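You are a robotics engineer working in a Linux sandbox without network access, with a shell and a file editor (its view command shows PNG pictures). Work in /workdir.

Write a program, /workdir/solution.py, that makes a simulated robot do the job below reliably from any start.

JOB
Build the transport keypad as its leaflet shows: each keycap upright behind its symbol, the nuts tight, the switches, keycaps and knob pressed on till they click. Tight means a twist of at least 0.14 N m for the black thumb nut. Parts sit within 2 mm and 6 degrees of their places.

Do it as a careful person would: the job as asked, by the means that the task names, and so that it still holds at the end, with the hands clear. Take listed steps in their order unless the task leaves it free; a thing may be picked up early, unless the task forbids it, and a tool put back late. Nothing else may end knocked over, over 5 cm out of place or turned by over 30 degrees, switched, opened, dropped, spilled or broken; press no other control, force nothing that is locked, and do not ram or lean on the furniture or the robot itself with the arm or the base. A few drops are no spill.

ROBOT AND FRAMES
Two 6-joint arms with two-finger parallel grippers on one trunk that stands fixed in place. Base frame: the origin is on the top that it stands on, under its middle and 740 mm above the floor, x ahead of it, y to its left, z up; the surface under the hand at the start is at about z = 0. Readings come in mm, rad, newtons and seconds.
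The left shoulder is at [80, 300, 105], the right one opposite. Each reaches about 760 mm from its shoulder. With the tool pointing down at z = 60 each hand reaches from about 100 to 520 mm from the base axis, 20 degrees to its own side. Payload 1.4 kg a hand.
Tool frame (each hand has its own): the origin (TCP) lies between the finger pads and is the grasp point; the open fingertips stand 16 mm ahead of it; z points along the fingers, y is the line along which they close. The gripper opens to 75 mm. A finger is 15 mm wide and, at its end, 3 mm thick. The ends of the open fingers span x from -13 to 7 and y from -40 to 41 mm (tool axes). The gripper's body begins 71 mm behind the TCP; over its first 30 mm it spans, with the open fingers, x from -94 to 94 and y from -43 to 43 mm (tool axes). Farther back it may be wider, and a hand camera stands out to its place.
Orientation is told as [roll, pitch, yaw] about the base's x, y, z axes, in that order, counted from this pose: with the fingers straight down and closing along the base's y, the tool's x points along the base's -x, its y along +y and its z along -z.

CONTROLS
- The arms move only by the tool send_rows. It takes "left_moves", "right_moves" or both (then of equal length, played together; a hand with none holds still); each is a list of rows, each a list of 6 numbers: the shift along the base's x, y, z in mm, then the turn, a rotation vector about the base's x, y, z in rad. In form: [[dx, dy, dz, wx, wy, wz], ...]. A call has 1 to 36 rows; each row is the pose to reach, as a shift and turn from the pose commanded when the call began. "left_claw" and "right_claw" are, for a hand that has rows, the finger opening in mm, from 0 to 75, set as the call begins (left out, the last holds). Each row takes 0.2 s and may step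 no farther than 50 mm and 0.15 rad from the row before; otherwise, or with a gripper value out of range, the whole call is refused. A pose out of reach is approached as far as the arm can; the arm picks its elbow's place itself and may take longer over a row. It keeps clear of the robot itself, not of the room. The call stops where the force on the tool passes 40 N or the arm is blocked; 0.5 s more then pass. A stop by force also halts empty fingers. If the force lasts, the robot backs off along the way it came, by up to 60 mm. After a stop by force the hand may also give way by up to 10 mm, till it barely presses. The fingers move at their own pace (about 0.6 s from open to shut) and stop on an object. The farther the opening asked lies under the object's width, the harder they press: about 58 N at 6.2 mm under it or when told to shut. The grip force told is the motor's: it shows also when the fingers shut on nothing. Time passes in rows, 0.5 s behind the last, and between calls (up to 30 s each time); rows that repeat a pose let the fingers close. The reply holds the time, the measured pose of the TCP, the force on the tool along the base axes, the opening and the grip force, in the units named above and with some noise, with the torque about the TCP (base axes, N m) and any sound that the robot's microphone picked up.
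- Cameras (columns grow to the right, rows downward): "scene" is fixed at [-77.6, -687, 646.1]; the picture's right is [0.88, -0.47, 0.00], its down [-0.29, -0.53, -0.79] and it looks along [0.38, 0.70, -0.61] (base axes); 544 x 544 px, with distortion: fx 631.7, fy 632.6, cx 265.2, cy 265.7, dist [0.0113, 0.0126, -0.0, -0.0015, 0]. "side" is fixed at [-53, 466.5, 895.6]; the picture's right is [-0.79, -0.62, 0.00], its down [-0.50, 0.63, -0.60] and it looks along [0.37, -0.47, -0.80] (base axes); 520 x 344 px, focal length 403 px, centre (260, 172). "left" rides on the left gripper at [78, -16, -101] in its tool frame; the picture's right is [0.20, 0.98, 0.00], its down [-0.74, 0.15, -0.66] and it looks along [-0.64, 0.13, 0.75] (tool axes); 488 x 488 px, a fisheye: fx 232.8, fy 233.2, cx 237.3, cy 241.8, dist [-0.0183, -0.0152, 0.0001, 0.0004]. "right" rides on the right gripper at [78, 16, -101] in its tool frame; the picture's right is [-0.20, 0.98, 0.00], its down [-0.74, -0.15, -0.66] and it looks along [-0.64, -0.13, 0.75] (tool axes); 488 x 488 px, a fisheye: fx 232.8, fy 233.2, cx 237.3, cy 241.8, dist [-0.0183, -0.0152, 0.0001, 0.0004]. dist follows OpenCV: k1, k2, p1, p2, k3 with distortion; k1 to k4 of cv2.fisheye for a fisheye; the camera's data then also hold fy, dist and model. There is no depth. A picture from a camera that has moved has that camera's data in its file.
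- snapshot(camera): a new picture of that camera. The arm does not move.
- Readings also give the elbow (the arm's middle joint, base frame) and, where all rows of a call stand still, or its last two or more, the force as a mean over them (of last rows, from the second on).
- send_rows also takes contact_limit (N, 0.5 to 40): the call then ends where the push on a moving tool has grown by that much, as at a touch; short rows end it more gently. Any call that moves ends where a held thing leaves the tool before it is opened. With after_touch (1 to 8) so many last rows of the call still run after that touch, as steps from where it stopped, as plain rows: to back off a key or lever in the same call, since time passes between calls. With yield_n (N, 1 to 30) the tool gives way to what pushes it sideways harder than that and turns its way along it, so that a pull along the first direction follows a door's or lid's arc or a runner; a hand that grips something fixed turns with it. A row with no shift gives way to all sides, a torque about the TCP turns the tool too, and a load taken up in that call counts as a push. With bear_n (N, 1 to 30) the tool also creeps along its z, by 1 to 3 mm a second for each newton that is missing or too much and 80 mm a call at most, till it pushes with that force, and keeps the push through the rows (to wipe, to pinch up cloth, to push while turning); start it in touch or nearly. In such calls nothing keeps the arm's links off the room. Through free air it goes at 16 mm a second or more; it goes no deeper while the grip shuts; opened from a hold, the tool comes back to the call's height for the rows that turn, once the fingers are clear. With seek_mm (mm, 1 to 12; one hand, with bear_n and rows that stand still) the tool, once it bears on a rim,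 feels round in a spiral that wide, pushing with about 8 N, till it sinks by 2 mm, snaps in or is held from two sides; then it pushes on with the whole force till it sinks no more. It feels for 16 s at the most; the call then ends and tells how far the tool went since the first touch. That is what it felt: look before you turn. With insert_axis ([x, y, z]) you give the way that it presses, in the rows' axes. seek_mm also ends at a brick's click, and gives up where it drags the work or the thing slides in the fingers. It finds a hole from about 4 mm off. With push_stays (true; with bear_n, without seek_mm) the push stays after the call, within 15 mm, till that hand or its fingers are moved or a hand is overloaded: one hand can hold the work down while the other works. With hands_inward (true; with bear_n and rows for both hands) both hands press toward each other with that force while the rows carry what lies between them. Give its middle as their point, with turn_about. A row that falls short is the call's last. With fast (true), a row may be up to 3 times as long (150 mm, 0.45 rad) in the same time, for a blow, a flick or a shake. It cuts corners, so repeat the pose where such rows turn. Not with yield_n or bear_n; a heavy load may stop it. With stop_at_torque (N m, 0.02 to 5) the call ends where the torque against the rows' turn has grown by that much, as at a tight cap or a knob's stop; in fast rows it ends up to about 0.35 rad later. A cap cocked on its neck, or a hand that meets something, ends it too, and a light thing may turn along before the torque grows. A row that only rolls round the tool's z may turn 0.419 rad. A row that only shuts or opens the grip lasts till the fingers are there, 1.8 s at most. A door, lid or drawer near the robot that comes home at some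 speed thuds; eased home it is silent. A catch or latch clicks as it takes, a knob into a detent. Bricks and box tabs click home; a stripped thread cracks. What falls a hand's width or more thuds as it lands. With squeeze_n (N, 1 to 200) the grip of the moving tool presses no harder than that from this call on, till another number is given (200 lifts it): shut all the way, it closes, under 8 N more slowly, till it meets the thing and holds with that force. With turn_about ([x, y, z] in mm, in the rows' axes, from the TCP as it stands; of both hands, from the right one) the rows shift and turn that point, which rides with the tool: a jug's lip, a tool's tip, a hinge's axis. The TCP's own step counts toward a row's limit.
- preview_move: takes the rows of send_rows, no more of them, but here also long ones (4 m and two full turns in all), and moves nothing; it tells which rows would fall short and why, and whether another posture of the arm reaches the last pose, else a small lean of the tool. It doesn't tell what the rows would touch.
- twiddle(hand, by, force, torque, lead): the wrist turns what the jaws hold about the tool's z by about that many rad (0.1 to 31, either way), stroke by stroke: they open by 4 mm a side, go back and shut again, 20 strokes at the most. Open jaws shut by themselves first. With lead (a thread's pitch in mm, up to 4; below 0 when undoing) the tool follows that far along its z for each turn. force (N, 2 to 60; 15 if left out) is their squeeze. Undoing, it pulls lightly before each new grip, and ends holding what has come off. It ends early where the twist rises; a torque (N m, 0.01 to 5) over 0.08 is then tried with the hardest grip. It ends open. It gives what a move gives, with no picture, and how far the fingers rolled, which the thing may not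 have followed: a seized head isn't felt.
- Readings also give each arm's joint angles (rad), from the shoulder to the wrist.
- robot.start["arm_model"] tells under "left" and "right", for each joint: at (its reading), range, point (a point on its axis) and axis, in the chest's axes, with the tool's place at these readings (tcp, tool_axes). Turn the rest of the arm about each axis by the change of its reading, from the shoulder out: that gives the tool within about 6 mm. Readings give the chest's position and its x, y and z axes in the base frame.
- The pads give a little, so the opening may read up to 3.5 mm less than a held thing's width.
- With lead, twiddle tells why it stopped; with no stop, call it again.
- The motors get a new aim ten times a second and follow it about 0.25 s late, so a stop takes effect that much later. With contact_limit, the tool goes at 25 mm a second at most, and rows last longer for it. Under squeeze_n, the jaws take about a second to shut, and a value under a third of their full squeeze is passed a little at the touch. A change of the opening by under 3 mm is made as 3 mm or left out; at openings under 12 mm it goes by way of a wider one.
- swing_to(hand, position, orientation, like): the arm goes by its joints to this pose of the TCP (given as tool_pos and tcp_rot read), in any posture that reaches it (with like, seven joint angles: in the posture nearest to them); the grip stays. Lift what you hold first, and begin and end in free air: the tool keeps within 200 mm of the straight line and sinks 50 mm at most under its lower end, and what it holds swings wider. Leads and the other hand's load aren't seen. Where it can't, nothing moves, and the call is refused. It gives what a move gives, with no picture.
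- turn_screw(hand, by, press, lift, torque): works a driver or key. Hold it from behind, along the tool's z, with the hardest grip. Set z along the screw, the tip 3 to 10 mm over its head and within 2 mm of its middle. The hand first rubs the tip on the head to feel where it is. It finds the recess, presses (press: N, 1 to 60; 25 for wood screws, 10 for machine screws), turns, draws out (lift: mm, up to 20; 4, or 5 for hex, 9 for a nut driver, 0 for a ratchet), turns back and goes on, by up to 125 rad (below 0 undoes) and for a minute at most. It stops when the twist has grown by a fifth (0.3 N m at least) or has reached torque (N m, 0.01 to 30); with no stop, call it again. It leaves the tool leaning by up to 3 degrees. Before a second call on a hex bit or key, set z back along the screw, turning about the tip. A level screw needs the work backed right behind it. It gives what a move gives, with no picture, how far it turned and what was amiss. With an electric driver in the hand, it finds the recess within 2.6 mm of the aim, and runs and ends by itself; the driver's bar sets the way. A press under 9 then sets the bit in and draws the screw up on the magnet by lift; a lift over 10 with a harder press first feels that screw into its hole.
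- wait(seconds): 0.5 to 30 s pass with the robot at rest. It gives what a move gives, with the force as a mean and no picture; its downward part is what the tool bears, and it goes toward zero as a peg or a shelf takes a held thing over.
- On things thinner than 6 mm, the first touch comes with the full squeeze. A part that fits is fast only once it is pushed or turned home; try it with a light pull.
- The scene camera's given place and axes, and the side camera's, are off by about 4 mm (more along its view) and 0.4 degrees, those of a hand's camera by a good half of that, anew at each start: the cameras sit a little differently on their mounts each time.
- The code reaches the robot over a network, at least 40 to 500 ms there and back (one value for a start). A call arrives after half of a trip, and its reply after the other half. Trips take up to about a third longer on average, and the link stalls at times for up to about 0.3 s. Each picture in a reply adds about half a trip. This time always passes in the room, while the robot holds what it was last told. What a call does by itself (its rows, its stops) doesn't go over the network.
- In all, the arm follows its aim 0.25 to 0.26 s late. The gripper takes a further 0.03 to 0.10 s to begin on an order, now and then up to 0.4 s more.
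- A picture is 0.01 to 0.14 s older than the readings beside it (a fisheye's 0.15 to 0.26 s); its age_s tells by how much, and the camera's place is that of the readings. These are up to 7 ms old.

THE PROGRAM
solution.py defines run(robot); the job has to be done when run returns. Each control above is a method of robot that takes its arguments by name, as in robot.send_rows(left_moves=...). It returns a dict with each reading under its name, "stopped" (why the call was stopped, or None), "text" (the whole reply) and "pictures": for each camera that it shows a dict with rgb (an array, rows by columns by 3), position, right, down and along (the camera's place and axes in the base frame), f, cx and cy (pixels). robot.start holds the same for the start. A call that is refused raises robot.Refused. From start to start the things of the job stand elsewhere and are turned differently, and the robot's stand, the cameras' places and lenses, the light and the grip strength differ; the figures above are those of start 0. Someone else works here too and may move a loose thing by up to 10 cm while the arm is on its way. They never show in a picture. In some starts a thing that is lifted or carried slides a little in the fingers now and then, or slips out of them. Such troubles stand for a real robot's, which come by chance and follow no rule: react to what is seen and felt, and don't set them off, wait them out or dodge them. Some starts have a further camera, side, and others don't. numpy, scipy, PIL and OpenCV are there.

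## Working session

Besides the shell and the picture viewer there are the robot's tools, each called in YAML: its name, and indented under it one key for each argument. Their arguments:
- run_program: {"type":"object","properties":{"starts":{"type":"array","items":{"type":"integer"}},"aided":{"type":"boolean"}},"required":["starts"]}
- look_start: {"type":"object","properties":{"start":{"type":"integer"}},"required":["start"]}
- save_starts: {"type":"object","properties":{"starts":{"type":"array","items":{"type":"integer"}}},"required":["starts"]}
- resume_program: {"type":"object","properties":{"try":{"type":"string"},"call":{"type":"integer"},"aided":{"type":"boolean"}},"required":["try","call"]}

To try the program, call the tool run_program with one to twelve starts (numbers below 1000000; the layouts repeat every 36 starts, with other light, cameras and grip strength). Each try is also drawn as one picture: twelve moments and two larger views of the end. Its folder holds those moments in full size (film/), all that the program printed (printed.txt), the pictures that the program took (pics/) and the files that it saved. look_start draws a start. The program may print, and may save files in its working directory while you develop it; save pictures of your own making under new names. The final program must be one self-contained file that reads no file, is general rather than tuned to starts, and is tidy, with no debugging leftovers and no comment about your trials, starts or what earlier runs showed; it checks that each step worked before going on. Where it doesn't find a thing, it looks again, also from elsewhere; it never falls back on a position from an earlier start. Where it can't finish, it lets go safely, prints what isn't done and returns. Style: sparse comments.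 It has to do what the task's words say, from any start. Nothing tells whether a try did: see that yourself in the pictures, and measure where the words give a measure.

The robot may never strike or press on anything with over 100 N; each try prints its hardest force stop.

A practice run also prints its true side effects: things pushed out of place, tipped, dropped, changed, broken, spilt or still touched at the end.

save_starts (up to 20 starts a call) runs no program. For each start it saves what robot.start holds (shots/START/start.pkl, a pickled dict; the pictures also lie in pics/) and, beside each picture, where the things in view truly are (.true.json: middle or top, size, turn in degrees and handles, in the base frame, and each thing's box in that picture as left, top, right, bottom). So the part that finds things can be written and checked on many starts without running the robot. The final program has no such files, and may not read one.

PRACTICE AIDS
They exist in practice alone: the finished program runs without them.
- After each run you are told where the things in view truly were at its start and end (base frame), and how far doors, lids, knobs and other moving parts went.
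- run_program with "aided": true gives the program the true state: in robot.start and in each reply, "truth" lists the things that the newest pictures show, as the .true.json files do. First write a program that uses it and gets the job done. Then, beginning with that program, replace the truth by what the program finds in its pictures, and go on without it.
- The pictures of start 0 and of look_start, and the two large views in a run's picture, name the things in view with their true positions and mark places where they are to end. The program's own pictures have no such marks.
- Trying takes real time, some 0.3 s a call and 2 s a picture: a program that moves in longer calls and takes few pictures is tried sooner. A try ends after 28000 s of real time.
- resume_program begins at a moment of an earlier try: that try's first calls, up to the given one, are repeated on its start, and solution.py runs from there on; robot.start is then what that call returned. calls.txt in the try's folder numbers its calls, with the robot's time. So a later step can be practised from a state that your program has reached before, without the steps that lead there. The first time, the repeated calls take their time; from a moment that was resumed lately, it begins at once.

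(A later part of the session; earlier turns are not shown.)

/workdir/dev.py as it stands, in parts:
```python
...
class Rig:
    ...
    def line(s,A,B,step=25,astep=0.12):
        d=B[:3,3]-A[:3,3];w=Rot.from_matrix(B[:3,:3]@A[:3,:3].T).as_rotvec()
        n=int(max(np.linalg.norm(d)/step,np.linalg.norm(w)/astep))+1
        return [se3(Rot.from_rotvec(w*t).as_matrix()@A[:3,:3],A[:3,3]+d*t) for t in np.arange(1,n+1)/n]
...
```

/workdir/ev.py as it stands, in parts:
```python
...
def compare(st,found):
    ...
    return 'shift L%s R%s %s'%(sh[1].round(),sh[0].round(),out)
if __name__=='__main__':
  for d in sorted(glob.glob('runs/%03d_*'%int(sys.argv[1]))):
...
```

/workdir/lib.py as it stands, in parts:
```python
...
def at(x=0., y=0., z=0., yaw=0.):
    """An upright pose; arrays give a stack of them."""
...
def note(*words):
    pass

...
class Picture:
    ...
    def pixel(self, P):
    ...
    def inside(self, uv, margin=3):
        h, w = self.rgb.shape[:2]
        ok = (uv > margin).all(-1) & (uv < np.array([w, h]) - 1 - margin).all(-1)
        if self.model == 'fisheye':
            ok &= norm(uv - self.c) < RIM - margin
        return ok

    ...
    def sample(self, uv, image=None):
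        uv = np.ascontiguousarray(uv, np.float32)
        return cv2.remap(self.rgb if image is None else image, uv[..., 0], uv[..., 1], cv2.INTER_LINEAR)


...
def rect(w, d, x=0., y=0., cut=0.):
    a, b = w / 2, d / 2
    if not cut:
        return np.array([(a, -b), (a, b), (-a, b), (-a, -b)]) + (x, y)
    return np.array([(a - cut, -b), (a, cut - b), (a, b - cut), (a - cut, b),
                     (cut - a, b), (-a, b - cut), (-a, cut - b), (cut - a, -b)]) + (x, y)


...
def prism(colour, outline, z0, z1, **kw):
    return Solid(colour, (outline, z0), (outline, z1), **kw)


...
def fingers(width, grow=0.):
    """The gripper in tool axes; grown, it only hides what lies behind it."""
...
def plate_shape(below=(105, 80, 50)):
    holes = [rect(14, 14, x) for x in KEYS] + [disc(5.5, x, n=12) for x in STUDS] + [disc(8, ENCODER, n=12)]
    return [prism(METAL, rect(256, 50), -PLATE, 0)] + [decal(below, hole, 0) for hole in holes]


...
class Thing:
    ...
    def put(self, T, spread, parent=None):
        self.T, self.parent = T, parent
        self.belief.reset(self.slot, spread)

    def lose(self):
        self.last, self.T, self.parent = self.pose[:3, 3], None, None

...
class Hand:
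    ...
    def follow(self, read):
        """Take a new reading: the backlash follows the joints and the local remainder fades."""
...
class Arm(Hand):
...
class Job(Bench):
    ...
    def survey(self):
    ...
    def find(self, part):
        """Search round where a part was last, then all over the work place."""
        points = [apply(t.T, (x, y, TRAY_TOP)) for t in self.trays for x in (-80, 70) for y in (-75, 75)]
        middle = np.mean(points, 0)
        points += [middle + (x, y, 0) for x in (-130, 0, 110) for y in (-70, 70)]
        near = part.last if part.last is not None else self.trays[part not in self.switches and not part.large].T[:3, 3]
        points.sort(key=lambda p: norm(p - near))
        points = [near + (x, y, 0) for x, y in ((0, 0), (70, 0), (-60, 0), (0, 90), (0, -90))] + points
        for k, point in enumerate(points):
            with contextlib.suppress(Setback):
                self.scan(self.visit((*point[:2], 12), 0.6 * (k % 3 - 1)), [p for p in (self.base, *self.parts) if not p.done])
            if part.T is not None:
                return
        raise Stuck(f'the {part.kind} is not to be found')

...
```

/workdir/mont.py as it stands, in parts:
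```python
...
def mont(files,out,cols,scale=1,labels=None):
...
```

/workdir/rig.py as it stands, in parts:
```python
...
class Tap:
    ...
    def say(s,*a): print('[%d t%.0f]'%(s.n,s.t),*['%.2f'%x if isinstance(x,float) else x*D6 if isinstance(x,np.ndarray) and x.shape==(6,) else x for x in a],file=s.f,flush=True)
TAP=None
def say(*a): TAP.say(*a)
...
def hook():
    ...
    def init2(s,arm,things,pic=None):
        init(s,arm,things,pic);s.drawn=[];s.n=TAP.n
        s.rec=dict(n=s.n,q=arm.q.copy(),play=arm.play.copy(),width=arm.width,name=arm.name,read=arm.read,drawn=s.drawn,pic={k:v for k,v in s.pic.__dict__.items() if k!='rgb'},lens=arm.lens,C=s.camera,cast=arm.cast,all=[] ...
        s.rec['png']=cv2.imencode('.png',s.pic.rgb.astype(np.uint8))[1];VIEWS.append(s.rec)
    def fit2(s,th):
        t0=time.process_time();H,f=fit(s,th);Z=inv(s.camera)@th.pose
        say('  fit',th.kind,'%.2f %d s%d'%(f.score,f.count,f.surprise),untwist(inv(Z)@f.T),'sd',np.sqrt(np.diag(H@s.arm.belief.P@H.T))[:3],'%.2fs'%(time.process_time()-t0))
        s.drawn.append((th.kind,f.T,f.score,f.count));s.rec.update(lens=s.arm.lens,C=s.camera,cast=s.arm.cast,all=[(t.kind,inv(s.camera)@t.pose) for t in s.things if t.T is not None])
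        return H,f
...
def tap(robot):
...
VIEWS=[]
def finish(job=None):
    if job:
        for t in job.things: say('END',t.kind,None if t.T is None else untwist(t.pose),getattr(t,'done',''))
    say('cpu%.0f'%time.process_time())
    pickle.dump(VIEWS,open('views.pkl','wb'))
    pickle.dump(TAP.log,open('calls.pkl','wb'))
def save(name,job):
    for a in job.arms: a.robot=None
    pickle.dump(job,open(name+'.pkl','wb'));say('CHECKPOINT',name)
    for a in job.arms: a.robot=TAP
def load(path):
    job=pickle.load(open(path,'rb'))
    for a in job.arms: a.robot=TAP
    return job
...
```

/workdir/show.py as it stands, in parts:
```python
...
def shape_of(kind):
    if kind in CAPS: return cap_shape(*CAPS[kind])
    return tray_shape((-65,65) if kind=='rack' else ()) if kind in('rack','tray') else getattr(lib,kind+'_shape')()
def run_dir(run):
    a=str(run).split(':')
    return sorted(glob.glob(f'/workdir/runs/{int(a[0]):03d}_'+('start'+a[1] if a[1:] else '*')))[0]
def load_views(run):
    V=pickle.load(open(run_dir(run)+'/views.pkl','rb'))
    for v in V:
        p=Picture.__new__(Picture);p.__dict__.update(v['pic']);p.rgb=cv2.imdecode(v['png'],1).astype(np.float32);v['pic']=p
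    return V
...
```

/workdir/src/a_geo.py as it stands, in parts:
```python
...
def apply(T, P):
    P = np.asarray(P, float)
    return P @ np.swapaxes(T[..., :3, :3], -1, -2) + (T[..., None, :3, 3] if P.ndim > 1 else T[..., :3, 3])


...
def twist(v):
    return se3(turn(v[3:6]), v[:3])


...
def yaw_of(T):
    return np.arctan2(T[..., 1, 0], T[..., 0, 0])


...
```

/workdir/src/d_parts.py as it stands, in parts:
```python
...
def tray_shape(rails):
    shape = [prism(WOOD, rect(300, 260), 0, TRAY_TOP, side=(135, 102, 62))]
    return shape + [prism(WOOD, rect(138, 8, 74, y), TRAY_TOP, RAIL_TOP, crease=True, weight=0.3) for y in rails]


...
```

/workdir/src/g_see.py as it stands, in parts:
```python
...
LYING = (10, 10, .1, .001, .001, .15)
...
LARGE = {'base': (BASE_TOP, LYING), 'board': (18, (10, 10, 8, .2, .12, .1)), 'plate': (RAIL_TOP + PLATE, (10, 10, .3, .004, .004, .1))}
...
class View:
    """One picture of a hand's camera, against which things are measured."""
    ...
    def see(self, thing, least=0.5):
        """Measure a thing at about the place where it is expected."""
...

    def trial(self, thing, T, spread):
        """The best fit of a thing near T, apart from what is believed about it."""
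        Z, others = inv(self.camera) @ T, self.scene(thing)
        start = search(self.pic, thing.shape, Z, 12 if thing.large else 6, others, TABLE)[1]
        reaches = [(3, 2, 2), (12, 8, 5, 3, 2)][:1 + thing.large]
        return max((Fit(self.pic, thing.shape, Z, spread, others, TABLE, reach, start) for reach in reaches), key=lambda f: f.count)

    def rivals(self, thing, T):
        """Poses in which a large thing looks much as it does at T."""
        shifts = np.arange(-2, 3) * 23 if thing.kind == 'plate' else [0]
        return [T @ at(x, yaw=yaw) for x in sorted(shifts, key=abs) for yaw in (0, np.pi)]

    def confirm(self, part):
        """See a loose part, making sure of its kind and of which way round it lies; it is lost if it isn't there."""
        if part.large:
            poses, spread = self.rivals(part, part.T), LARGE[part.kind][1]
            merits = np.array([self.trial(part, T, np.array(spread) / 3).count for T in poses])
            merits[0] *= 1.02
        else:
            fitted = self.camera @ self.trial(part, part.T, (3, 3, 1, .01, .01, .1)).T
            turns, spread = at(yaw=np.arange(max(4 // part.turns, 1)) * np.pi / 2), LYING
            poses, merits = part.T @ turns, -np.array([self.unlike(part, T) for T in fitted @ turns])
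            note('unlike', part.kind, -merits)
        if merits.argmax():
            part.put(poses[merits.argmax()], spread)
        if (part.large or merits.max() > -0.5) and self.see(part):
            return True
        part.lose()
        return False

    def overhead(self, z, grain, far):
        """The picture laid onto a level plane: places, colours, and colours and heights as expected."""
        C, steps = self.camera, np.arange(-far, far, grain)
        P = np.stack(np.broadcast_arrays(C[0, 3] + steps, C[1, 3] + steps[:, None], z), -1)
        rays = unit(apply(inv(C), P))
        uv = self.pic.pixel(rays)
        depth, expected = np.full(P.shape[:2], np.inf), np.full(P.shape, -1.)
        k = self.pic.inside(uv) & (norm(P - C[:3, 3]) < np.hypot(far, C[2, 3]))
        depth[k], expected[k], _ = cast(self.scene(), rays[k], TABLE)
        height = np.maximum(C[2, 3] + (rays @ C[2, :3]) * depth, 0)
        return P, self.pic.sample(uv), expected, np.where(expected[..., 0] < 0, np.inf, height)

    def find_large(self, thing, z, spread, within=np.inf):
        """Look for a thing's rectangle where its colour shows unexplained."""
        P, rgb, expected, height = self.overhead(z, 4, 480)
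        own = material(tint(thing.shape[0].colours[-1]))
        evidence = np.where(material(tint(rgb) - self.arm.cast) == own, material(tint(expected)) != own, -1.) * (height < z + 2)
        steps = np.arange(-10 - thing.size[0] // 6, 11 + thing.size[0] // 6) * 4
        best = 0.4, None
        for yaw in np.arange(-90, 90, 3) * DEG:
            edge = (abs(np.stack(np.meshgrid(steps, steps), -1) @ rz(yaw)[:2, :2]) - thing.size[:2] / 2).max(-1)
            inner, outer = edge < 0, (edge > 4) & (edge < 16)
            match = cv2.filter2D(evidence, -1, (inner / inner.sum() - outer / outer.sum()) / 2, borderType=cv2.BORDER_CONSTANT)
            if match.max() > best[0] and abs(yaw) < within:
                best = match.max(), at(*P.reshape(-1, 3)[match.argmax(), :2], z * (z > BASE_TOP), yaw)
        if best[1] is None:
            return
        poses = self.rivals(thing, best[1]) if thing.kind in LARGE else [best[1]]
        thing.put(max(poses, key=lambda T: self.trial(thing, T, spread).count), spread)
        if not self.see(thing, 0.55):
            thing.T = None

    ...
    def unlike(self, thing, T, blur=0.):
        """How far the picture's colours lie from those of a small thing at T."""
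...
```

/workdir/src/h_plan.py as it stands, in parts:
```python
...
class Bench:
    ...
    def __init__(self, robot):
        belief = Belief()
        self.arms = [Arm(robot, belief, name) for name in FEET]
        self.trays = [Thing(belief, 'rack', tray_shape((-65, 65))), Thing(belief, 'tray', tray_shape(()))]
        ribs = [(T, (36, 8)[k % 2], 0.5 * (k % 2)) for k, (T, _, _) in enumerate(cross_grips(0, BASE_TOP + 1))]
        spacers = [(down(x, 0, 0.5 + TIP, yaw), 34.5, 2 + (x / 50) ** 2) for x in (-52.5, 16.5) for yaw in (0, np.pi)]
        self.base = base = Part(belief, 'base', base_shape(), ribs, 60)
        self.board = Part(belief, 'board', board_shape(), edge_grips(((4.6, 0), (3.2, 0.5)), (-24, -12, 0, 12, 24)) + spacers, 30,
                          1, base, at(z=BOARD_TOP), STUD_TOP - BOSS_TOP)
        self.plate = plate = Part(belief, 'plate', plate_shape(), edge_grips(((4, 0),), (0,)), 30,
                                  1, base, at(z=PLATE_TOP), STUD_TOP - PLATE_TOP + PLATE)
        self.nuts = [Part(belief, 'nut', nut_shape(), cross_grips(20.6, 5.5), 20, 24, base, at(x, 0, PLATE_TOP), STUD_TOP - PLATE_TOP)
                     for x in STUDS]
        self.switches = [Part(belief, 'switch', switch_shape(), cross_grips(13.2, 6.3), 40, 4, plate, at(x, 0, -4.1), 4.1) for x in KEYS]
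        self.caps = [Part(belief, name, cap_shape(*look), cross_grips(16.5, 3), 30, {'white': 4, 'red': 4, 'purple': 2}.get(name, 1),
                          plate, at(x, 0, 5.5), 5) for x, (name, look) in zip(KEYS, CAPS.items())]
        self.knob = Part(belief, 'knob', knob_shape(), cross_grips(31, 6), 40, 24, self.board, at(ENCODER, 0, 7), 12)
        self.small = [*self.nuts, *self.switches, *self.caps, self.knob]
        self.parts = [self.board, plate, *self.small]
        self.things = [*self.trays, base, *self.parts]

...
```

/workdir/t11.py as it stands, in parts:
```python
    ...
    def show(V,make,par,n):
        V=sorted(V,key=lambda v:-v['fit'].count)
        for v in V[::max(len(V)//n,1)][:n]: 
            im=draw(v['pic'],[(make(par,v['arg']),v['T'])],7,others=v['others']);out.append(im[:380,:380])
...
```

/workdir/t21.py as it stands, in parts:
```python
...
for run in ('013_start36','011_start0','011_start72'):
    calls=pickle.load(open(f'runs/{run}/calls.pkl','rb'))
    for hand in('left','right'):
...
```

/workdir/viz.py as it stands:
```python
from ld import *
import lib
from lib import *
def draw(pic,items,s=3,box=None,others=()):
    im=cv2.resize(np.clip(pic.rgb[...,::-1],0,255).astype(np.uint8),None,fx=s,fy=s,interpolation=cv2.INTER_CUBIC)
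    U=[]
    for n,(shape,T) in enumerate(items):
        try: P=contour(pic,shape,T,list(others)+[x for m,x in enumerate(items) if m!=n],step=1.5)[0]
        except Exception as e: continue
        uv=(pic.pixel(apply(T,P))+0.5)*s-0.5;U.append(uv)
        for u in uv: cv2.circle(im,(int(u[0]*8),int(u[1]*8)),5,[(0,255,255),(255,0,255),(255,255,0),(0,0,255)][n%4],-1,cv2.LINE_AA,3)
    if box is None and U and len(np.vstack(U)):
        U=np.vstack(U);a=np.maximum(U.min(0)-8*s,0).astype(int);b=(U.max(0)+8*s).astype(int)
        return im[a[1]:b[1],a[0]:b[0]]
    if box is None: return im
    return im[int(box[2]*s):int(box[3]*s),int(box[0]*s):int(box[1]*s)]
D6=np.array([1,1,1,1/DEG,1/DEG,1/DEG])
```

View /workdir/v/a.png

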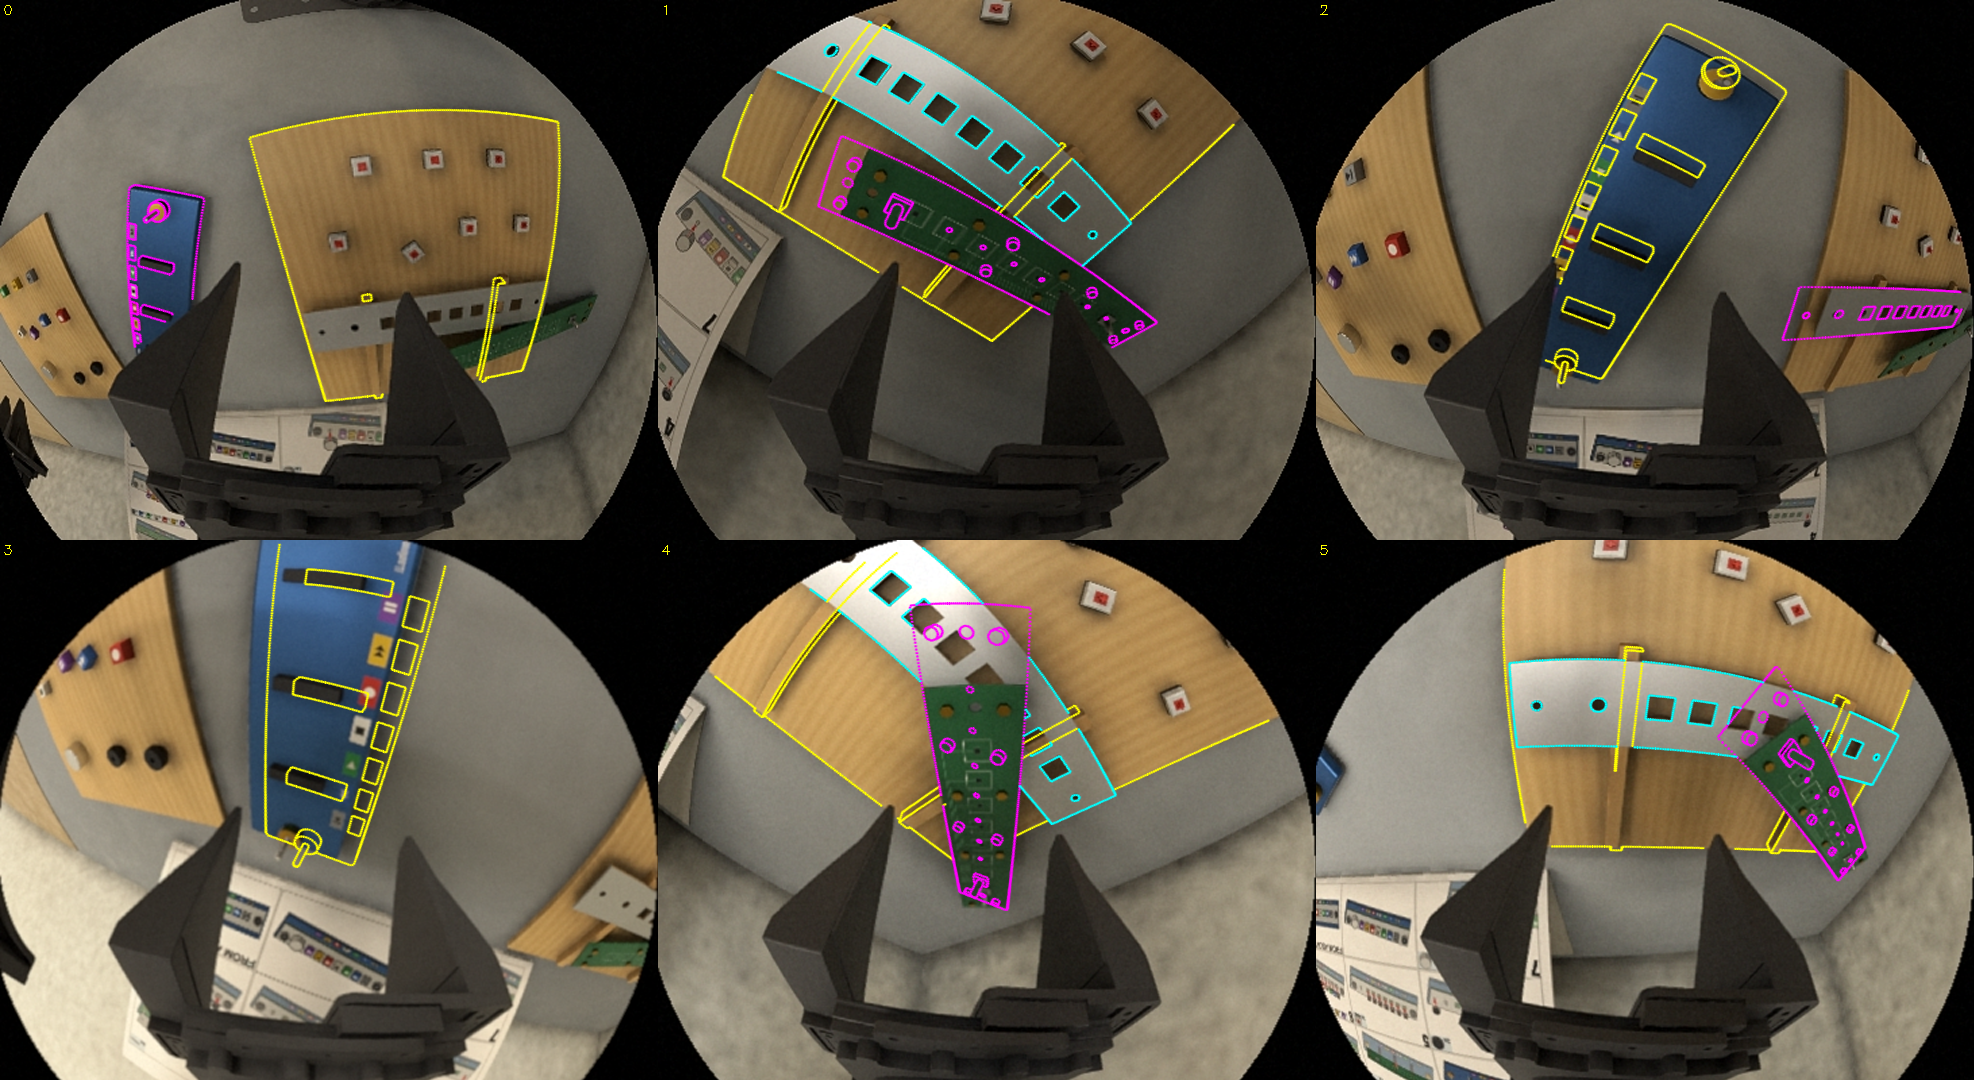

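```bash
cd /workdir && python3 - <<'E'
from show import *
ims=[]
for st in(227,228,221,240,229,226):
    best=None
    for v in load_views('16:%d'%st):
        for k,T,s,c in v['drawn']:
            if k=='plate' and s>.9:
                C=inv(T)[:3,3];pts=apply(T,[(x,y,-11.6) for x in(-130,130) for y in(110,50,0,-100)]);n=v['pic'].inside(v['pic'].pixel(pts)).sum()*1000+c
                if best is None or n>best[0]: best=n,v,T
    if not best: continue
    _,v,T=best;pic=v['pic'];T=Fit(pic,plate_shape(),T,(5,5,5,.1,.1,.1),[(fingers(75,1.2),inv(v['lens']))]+[(shape_of(k),X) for k,X in v['all'] if k=='board'],TABLE,(3,2,2)).T
    g=np.arange(-160,160,.5);h=np.arange(-210,140,.5)
    P=np.stack(np.broadcast_arrays(g,h[:,None],-11.6),-1);im=pic.sample(pic.pixel(apply(T,P)))[...,::-1].astype(np.uint8).copy()
    for x in(-130,130,-65,65): cv2.line(im,(int((x+160)*2),0),(int((x+160)*2),700),(0,255,255),1)
    for y in(-188,112): cv2.line(im,(0,int((y+210)*2)),(640,int((y+210)*2)),(0,255,255),1)
    ims.append(im)
mont(ims,'v/a.png',3)
E
```

```text
(no output)
```

View /workdir/v/a.png

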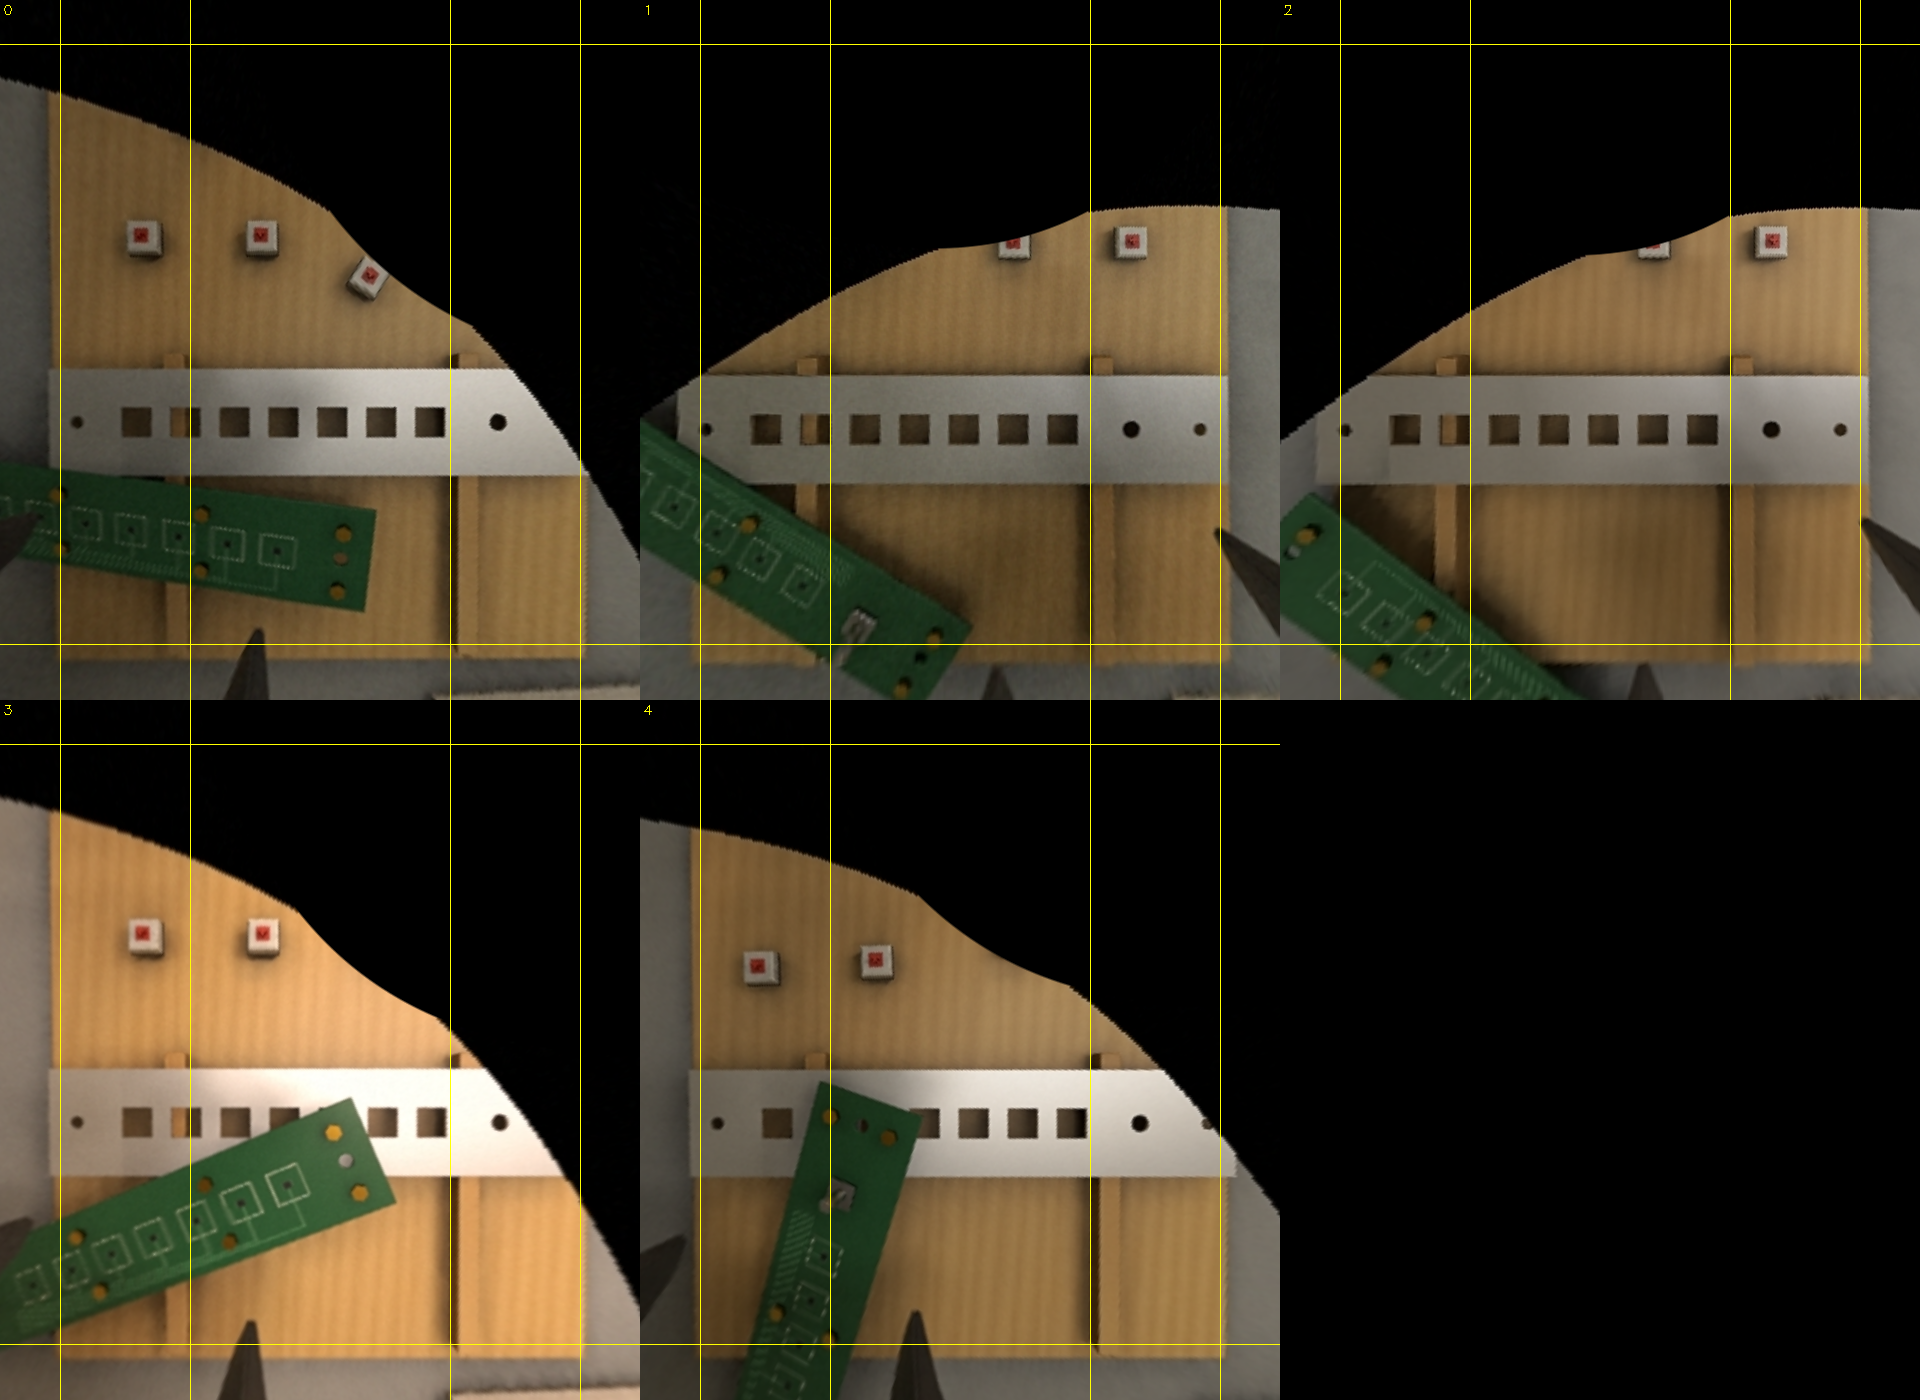

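```bash
cd /workdir && cat > t24.py <<'E'
from show import *
from scipy.optimize import least_squares
def tray(L,W): return [prism(WOOD, rect(L, W), 0, 8, side=(135, 102, 62))]
for which,ref,z in(('tray','base',0),('rack','base',0),('rack','plate',19.6)):
  out=[]
  for st in(221,223,226,227,228,229,236,240,243,244):
    for v in load_views('16:%d'%st):
        d={x[0]:x for x in v['drawn']};al=dict(v['all'])
        if which not in d or ref not in al: continue
        pic=v['pic'];oth=lambda k:[(fingers(v['width'],1.2),inv(v['lens']))]+[(shape_of(a),X) for a,X in v['all'] if a!=k]
        fr=Fit(pic,shape_of(ref),d[ref][1] if ref in d else al[ref],(8,8,8,.05,.05,.05),oth(ref),TABLE,(8,5,3,2))
        ft=Fit(pic,tray(306,266),d[which][1],(8,8,8,.05,.05,.05),oth(which),TABLE,(8,5,3,2))
        if fr.score<.8 or fr.count<150 or ft.count<130: continue
        X=inv(ft.T)@fr.T
        def res(p):
            T=ft.T@twist(p[:6]);r=[]
            for f,Z,s in((ft,T,np.array([p[9]/306,p[10]/266,1])),(fr,T@at(p[6],p[7],z,p[8]),1)):
                P,n,g,w=f.detail[:4];r.append(np.sqrt(w)*((pic.pixel(apply(Z,P*s))*n).sum(1)-g))
            return np.concatenate(r+[(p[9:]-(306,266))/30])
        s=least_squares(res,np.r_[np.zeros(6),X[0,3],X[1,3],yaw_of(X),306,266],loss='cauchy',f_scale=.5)
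        sd=np.sqrt(np.diag(np.linalg.inv(s.jac.T@s.jac)))[9:]*.5
        out.append(np.r_[s.x[9:],sd,s.x[6:8]])
  out=np.array(out);print(which,ref,len(out))
  for k in(0,1):
      o=out[out[:,2+k]<1.2];print('  ',np.sort(o[:,k]).round(1))
  if ref=='plate': print(out[:,4:].round(1).T)
E
OMP_NUM_THREADS=1 python3 t24.py
```

```text
tray base 22
   [306.6 307.2 307.2 307.9 308.1 308.2 308.2]
   [266.1 266.2 266.7 266.9 267.3 267.6 267.9 268.1 268.1]
rack base 9
   [306.9 307.5 307.7 307.9 308.1 308.4 308.4 308.5]
   [267.7 268.2 268.2 268.4 268.5 269.2]
rack plate 3
   [308.3]
   [267.2 267.8]
[[33.9 33.  32.2]
 [-1.9  0.2  0.1]]
```

```bash
cd /workdir && python3 - <<'E'
p='/workdir/src/d_parts.py';s=open(p).read()
s=s.replace("rect(300, 260)","rect(308, 268)").replace("rect(138, 8, 74, y)","rect(146, 8, 74, y)")
open(p,'w').write(s)
for p in('/workdir/src/h_plan.py','/workdir/show.py'):
    s=open(p).read();s=s.replace("(-65, 65)","(-70, 70)").replace("(-65,65)","(-70,70)");open(p,'w').write(s)
p='/workdir/src/g_see.py';s=open(p).read()
a=s.index("    def trial(self");b=s.index("    def overhead")
s=s[:a]+'''    def trial(self, thing, T, spread):
        """How a loose thing would fit if it lay near T; what is believed stays as it is."""
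        belief = thing.belief
        kept = thing.T, belief.P.copy()
        thing.put(T, spread)
        fit = self.fit(thing)[1]
        thing.T, belief.P = kept
        return fit

    def rivals(self, thing, T):
        """Poses in which a large thing looks much as it does at T."""
        shifts = (0, 23, -23, 46, -46) if thing.kind in ('plate', 'board') else (0,)
        return [T @ at(x, yaw=yaw) for x in shifts for yaw in (0, np.pi)[:1 + (thing.kind in LARGE)]]

    def confirm(self, part):
        """See a loose part, making sure of its kind and of which way round it lies; it is lost if it isn't there."""
        if part.large:
            poses, spread = self.rivals(part, part.T), LARGE[part.kind][1]
            merits = np.array([self.trial(part, T, np.array(spread) / 3).count for T in poses])
            merits[0] *= 1.02
        else:
            turns, spread = at(yaw=np.arange(max(4 // part.turns, 1)) * np.pi / 2), LYING
            fitted = self.camera @ self.trial(part, part.T, (2, 2, .5, .01, .01, .1)).T
            poses, merits = part.T @ turns, -np.array([self.unlike(part, T) for T in fitted @ turns])
            note('unlike', part.kind, -merits)
        if merits.argmax():
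            part.put(poses[merits.argmax()], spread)
        if (part.large or merits.max() > -0.5) and self.see(part):
            return True
        part.lose()
        return False

'''+s[b:]
s=s.replace("""        poses = self.rivals(thing, best[1]) if thing.kind in LARGE else [best[1]]
        thing.put(max(poses, key""","""        thing.put(max(self.rivals(thing, best[1]), key""")
open(p,'w').write(s)
p='/workdir/rig.py';s=open(p).read()
s=s.replace("""        say('  fit',th.kind""","""        if sys._getframe(1).f_code.co_name=='trial': return H,f
        say('  fit',th.kind""")
open(p,'w').write(s)
E
python3 build.py
cat > rp.py <<'E'
# rp.py RUN START... : replay the survey's pictures through the present code; logs in /tmp/rp/START/out.txt
import rig
from rig import *
from show import load_views,run_dir
from ev import compare
class FR: Refused=Exception
first=True
def replay(run,st):
    global first
    V=[v for v in load_views(f'{run}:{st}')];r=FR();r.start=pickle.load(open(run_dir(f'{run}:{st}')+'/calls.pkl','rb'))[0][2]
    os.makedirs(f'/tmp/rp/{st}',exist_ok=True);os.chdir(f'/tmp/rp/{st}');rig.VIEWS.clear()
    if first: tap(r);first=False
    else: rig.TAP=Tap(r)
    job=Job(r);V=[v for v in V if v['n']][:18];t0=time.process_time()
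    def picture(arm):
        v=V.pop(0);assert v['name']==arm.name;arm.follow(v['read']);arm.play=v['play'];arm.width=v['width'];rig.TAP.n=v['n'];return v['pic']
    def visit(point,roll=0,arms=None):
        if not V: raise StopIteration
        return View(job.arms[V[0]['name']=='right'],job.things)
    Arm.picture=picture;Arm.move=lambda *a,**k:None;job.visit=visit
    try: job.survey()
    except StopIteration: pass
    print(st,st%36,compare(st,[(t.kind,t.T) for t in job.things[2:]]),'%.0fs'%(time.process_time()-t0),flush=True)
    save('job',job);finish(job);return job
if __name__=='__main__':
    for st in sys.argv[2:]: replay(int(sys.argv[1]),int(st))
E
sed -i "s/        s.rec=dict(n=s.n,q/        s.rec=dict(n=s.n,q/; s/for k,v in s.pic.__dict__.items() if k!='rgb'}/for k,v in s.pic.__dict__.items() if k not in('rgb','gradient','ids')}/" rig.py
(python3 rp.py 16 221 223 226 227 228 > o1.txt 2>&1 & python3 rp.py 16 229 236 240 243 244 > o2.txt 2>&1; wait); cat o1.txt o2.txt
```

```text
221 5 shift L[0. 0.] R[0. 0.] ['grey MISSING', 'yellow MISSING'] 32s
Traceback (most recent call last):
  File "/workdir/rp.py", line 26, in <module>
    for st in sys.argv[2:]: replay(int(sys.argv[1]),int(st))
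                            ~~~~~~^^^^^^^^^^^^^^^^^^^^^^^^^^
  File "/workdir/rp.py", line 24, in replay
    save('job',job);finish(job);return job
    ~~~~^^^^^^^^^^^
  File "/workdir/rig.py", line 60, in save
    pickle.dump(job,open(name+'.pkl','wb'));say('CHECKPOINT',name)
    ~~~~~~~~~~~^^^^^^^^^^^^^^^^^^^^^^^^^^^^
AttributeError: Can't get local object 'replay.<locals>.visit'
229 13 shift L[0. 0.] R[0. 0.] ['switch MISSING'] 35s
Traceback (most recent call last):
  File "/workdir/rp.py", line 26, in <module>
    for st in sys.argv[2:]: replay(int(sys.argv[1]),int(st))
                            ~~~~~~^^^^^^^^^^^^^^^^^^^^^^^^^^
  File "/workdir/rp.py", line 24, in replay
    save('job',job);finish(job);return job
    ~~~~^^^^^^^^^^^
  File "/workdir/rig.py", line 60, in save
    pickle.dump(job,open(name+'.pkl','wb'));say('CHECKPOINT',name)
    ~~~~~~~~~~~^^^^^^^^^^^^^^^^^^^^^^^^^^^^
AttributeError: Can't get local object 'replay.<locals>.visit'
```

```bash
cd /workdir && sed -i "s/    save('job',job);finish/    del job.visit;save('job',job);finish/" rp.py && (python3 rp.py 16 221 223 226 227 228 > o1.txt 2>&1 & python3 rp.py 16 229 236 240 243 244 > o2.txt 2>&1; wait); cat o1.txt o2.txt; grep -E "grey|yellow" /tmp/rp/221/out.txt | cut -c1-110; python3 - <<'E'
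import re,glob,numpy as np
for k in('base','rack','tray','plate','board','switch','nut','knob'):
    r=np.array([[float(m[1]),float(m[2])] for f in glob.glob('/tmp/rp/*/out.txt') for m in re.finditer(r'fit %s (\S+) \d+ s(\d+)'%k,open(f).read())])
    print(k,len(r),np.percentile(r[:,0],[2,10,50]),np.percentile(r[:,1],[50,90,98]))
E
```

```text
221 5 shift L[0. 0.] R[0. 0.] ['grey MISSING', 'yellow MISSING'] 31s
223 7 shift L[0. 0.] R[0. 0.] [] 32s
226 10 shift L[0. 0.] R[0. 0.] [] 27s
227 11 shift L[0. 0.] R[0. 0.] [] 30s
228 12 shift L[0. 0.] R[0. 0.] [] 20s
229 13 shift L[0. 0.] R[0. 0.] ['switch MISSING'] 31s
236 20 shift L[0. 0.] R[0. 0.] ['yellow MISSING'] 38s
240 24 shift L[0. 0.] R[0. 0.] [] 32s
243 27 shift L[0. 0.] R[0. 0.] ['switch MISSING'] 30s
244 28 shift L[0. 0.] R[0. 0.] ['yellow MISSING'] 32s
[16 t0] # spot 313 -19 grey -0.13
[16 t0]   fit grey 0.15 6 s3 [  9.51 -17.02  -0.    -0.     0.    -2.92] sd [10.21 10.23  0.34] 0.01s
[16 t0] # spot 341 -15 grey -0.12
[16 t0]   fit grey 0.51 6 s6 [18.58 18.28  0.02  0.   -0.    3.88] sd [10.18 10.28  0.32] 0.01s
[16 t0] # spot 357 -13 grey -0.12
[16 t0]   fit grey 0.58 6 s5 [19.37 13.37  0.02  0.   -0.   -1.57] sd [10.24 10.24  0.31] 0.02s
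[18 t0] # spot 444 -346 grey -0.18
[18 t0]   fit grey 0.05 1 s0 [-0.87  2.01 -0.   -0.   -0.   -0.6 ] sd [10.17 10.33  0.4 ] 0.01s
[20 t0] # spot 250 -195 yellow -0.23
[22 t0] # spot 243 -118 grey 0.07
[22 t0] # spot 251 -194 yellow -0.18
[22 t0] # spot 233 -34 grey -0.08
[22 t0] # spot 201 -92 grey -0.20
[22 t0] # spot 321 -74 grey -0.38
[27 t0] # spot 415 266 grey -0.44
[27 t0] # spot 301 362 grey -0.34
[37 t0] END grey None False
[37 t0] END yellow None False
base 65 [0.6456 0.804  0.9   ] [ 1.   10.6  23.48]
rack 51 [0.56 0.59 0.79] [ 3.  6. 17.]
tray 86 [0.69  0.735 0.87 ] [ 2.   5.5 36.2]
plate 99 [0.548 0.628 0.95 ] [1.   4.   9.12]
board 84 [0.6832 0.74   0.85  ] [1.   4.   6.68]
switch 101 [0.71 0.74 0.81] [0. 1. 4.]
nut 37 [0.7716 0.85   0.9   ] [0. 1. 2.]
knob 28 [0.1608 0.211  0.635 ] [0.   2.   2.92]
```

```bash
cd /workdir && ls && wc -l src/*.py && cat src/a_geo.py src/a_zdev.py src/b_kin.py
```

```text
__pycache__
ba.py
build.py
cam0.py
dev.py
ev.py
k0.py
kin.py
lay0.py
ld.py
lib.py
mont.py
o1.txt
o2.txt
pics
rig.py
rp.py
runs
shots
show.py
solution.py
src
start0
t1.py
t10.py
t11.py
t12.py
t13.py
t14.py
t15.py
t16.pkl
t16.py
t17.py
t18.py
t19.py
t2.py
t20.py
t21.py
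t22.py
t23.py
t24.py
t3.pkl
t3.py
t4.py
t5.py
t6.py
t7.py
t8.py
t9.py
test_a.py
test_b.py
test_c.py
v
viz.py
  103 src/a_geo.py
    4 src/a_zdev.py
   41 src/b_kin.py
  235 src/c_cam.py
   85 src/d_parts.py
  147 src/e_map.py
  140 src/f_arm.py
  197 src/g_see.py
  205 src/h_plan.py
  273 src/i_job.py
 1430 total
"""Builds the transport keypad: circuit board, switch plate, nuts, switches, keycaps, knob."""
import contextlib
import itertools
from functools import cached_property

import cv2
import numpy as np
from numpy.linalg import inv
from scipy import ndimage
from scipy.spatial.transform import Rotation

# ---------------------------------------------------------------- geometry

DOWN = np.diag([-1., 1., -1.])
DEG = np.pi / 180


def rx(a):
    c, s = np.cos(a), np.sin(a)
    return np.array([[1, 0, 0], [0, c, -s], [0, s, c]])


def ry(a):
    c, s = np.cos(a), np.sin(a)
    return np.array([[c, 0, s], [0, 1, 0], [-s, 0, c]])


def rz(a):
    c, s = np.cos(a), np.sin(a)
    return np.array([[c, -s, 0], [s, c, 0], [0, 0, 1]])


def se3(R, p):
    T = np.eye(4)
    T[:3, :3], T[:3, 3] = R, p
    return T


def at(x=0., y=0., z=0., yaw=0.):
    """An upright pose; arrays give a stack of them."""
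    T = np.zeros(np.broadcast(x, y, z, yaw).shape + (4, 4)) + np.eye(4)
    T[..., 0, 0] = T[..., 1, 1] = np.cos(yaw)
    T[..., 0, 1], T[..., 1, 0] = -np.sin(yaw), np.sin(yaw)
    T[..., 0, 3], T[..., 1, 3], T[..., 2, 3] = x, y, z
    return T


def down(x=0., y=0., z=0., yaw=0.):
    return at(x, y, z, yaw) @ se3(DOWN, (0, 0, 0))


def up(T, height):
    return at(z=height) @ T


def apply(T, P):
    P = np.asarray(P, float)
    return P @ np.swapaxes(T[..., :3, :3], -1, -2) + (T[..., None, :3, 3] if P.ndim > 1 else T[..., :3, 3])


def turn(w):
    return Rotation.from_rotvec(np.array(w, float)).as_matrix()


def rotvec(R):
    return Rotation.from_matrix(R).as_rotvec()


def twist(v):
    return se3(turn(v[3:6]), v[:3])


def untwist(T):
    return np.r_[T[:3, 3], rotvec(T[:3, :3])]


def yaw_of(T):
    return np.arctan2(T[..., 1, 0], T[..., 0, 0])


def tilt_of(T):
    return np.arccos(np.clip(abs(T[..., 2, 2]), 0, 1))


def wrap(a, period=2 * np.pi):
    return (a + period / 2) % period - period / 2


def norm(v):
    return np.linalg.norm(v, axis=-1)


def unit(v):
    return v / (norm(v)[..., None] + 1e-12)


def carry(T):
    """Takes a small motion given in the axes T is placed in to T's own axes."""
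    R, A = T[:3, :3].T, np.zeros((6, 6))
    A[:3, :3] = A[3:, 3:] = R
    A[:3, 3:] = R @ np.cross(np.eye(3), T[:3, 3]).T
    return A



def note(*words):
    pass

# ---------------------------------------------------------------- arm kinematics

FEET = {'left': np.array([60., 300., 105.]), 'right': np.array([60., -300., 105.])}
UPPER, FORE, CRANK = 264., np.hypot(245, 60), np.arctan2(60, 245)
WRIST = np.array([-44, 0, -166.25])
AXES = (2, 1, 1, 1, 0, 2)
LOW = np.array([-1.9, -1.45, 0.42, -1.48, -1.4, -1.98])
HIGH = np.array([1.9, 1.95, 3.0, 1.48, 1.4, 1.98])
STIFFNESS = np.array([80, 80, 80, 10, 10, 10]) * 1000.


def forward(foot, q):
    """The frames of the six joints and of the tool."""
    frames = [foot @ at(yaw=q[0])]
    for R, p in ((ry(q[1]), (20, 0, 0)), (ry(q[2] - np.pi / 2), (0, 0, UPPER)), (ry(q[3] - np.pi / 2), (245, 0, 60)),
                 (rx(q[4]), (0, 0, -74)), (rz(q[5]), (0, 0, 0)), (DOWN, WRIST)):
        frames.append(frames[-1] @ se3(R, p))
    return frames


def inverse(hand, T):
    """Joint angles for tool poses; one out of reach gives angles beyond the limits."""
    x, y, z = np.moveaxis(apply(T, WRIST) - FEET[hand], -1, 0)
    swing = np.arctan2(y, x)
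    M = at(yaw=-swing)[..., :3, :3] @ T[..., :3, :3] @ DOWN
    pitch, lean, roll = np.arctan2(M[..., 0, 2], M[..., 2, 2]), np.arcsin(-M[..., 1, 2]), np.arctan2(M[..., 1, 0], M[..., 1, 1])
    out, high = np.hypot(x, y) + 74 * np.sin(pitch) - 20, z + 74 * np.cos(pitch)
    span = np.hypot(out, high)
    bend = np.arccos(np.clip((UPPER ** 2 + FORE ** 2 - span ** 2) / (2 * UPPER * FORE), -1, 1))
    lift = np.arctan2(out, high) - np.arccos(np.clip((UPPER ** 2 + span ** 2 - FORE ** 2) / (2 * UPPER * span), -1, 1))
    elbow = np.pi - bend + CRANK
    return np.stack([swing, lift, elbow, pitch + np.pi - lift - elbow, lean, roll], -1)


def loaded(hand, T, force):
    """The pose to aim at so that the soft joints push straight down with force at T."""
    foot, q = at(*FEET[hand]), inverse(hand, T)
    moments = [np.cross((T - F)[:3, 3], (0, 0, -force)) @ F[:3, a] for F, a in zip(forward(foot, q), AXES)]
    return forward(foot, q + moments / STIFFNESS)[-1]
```

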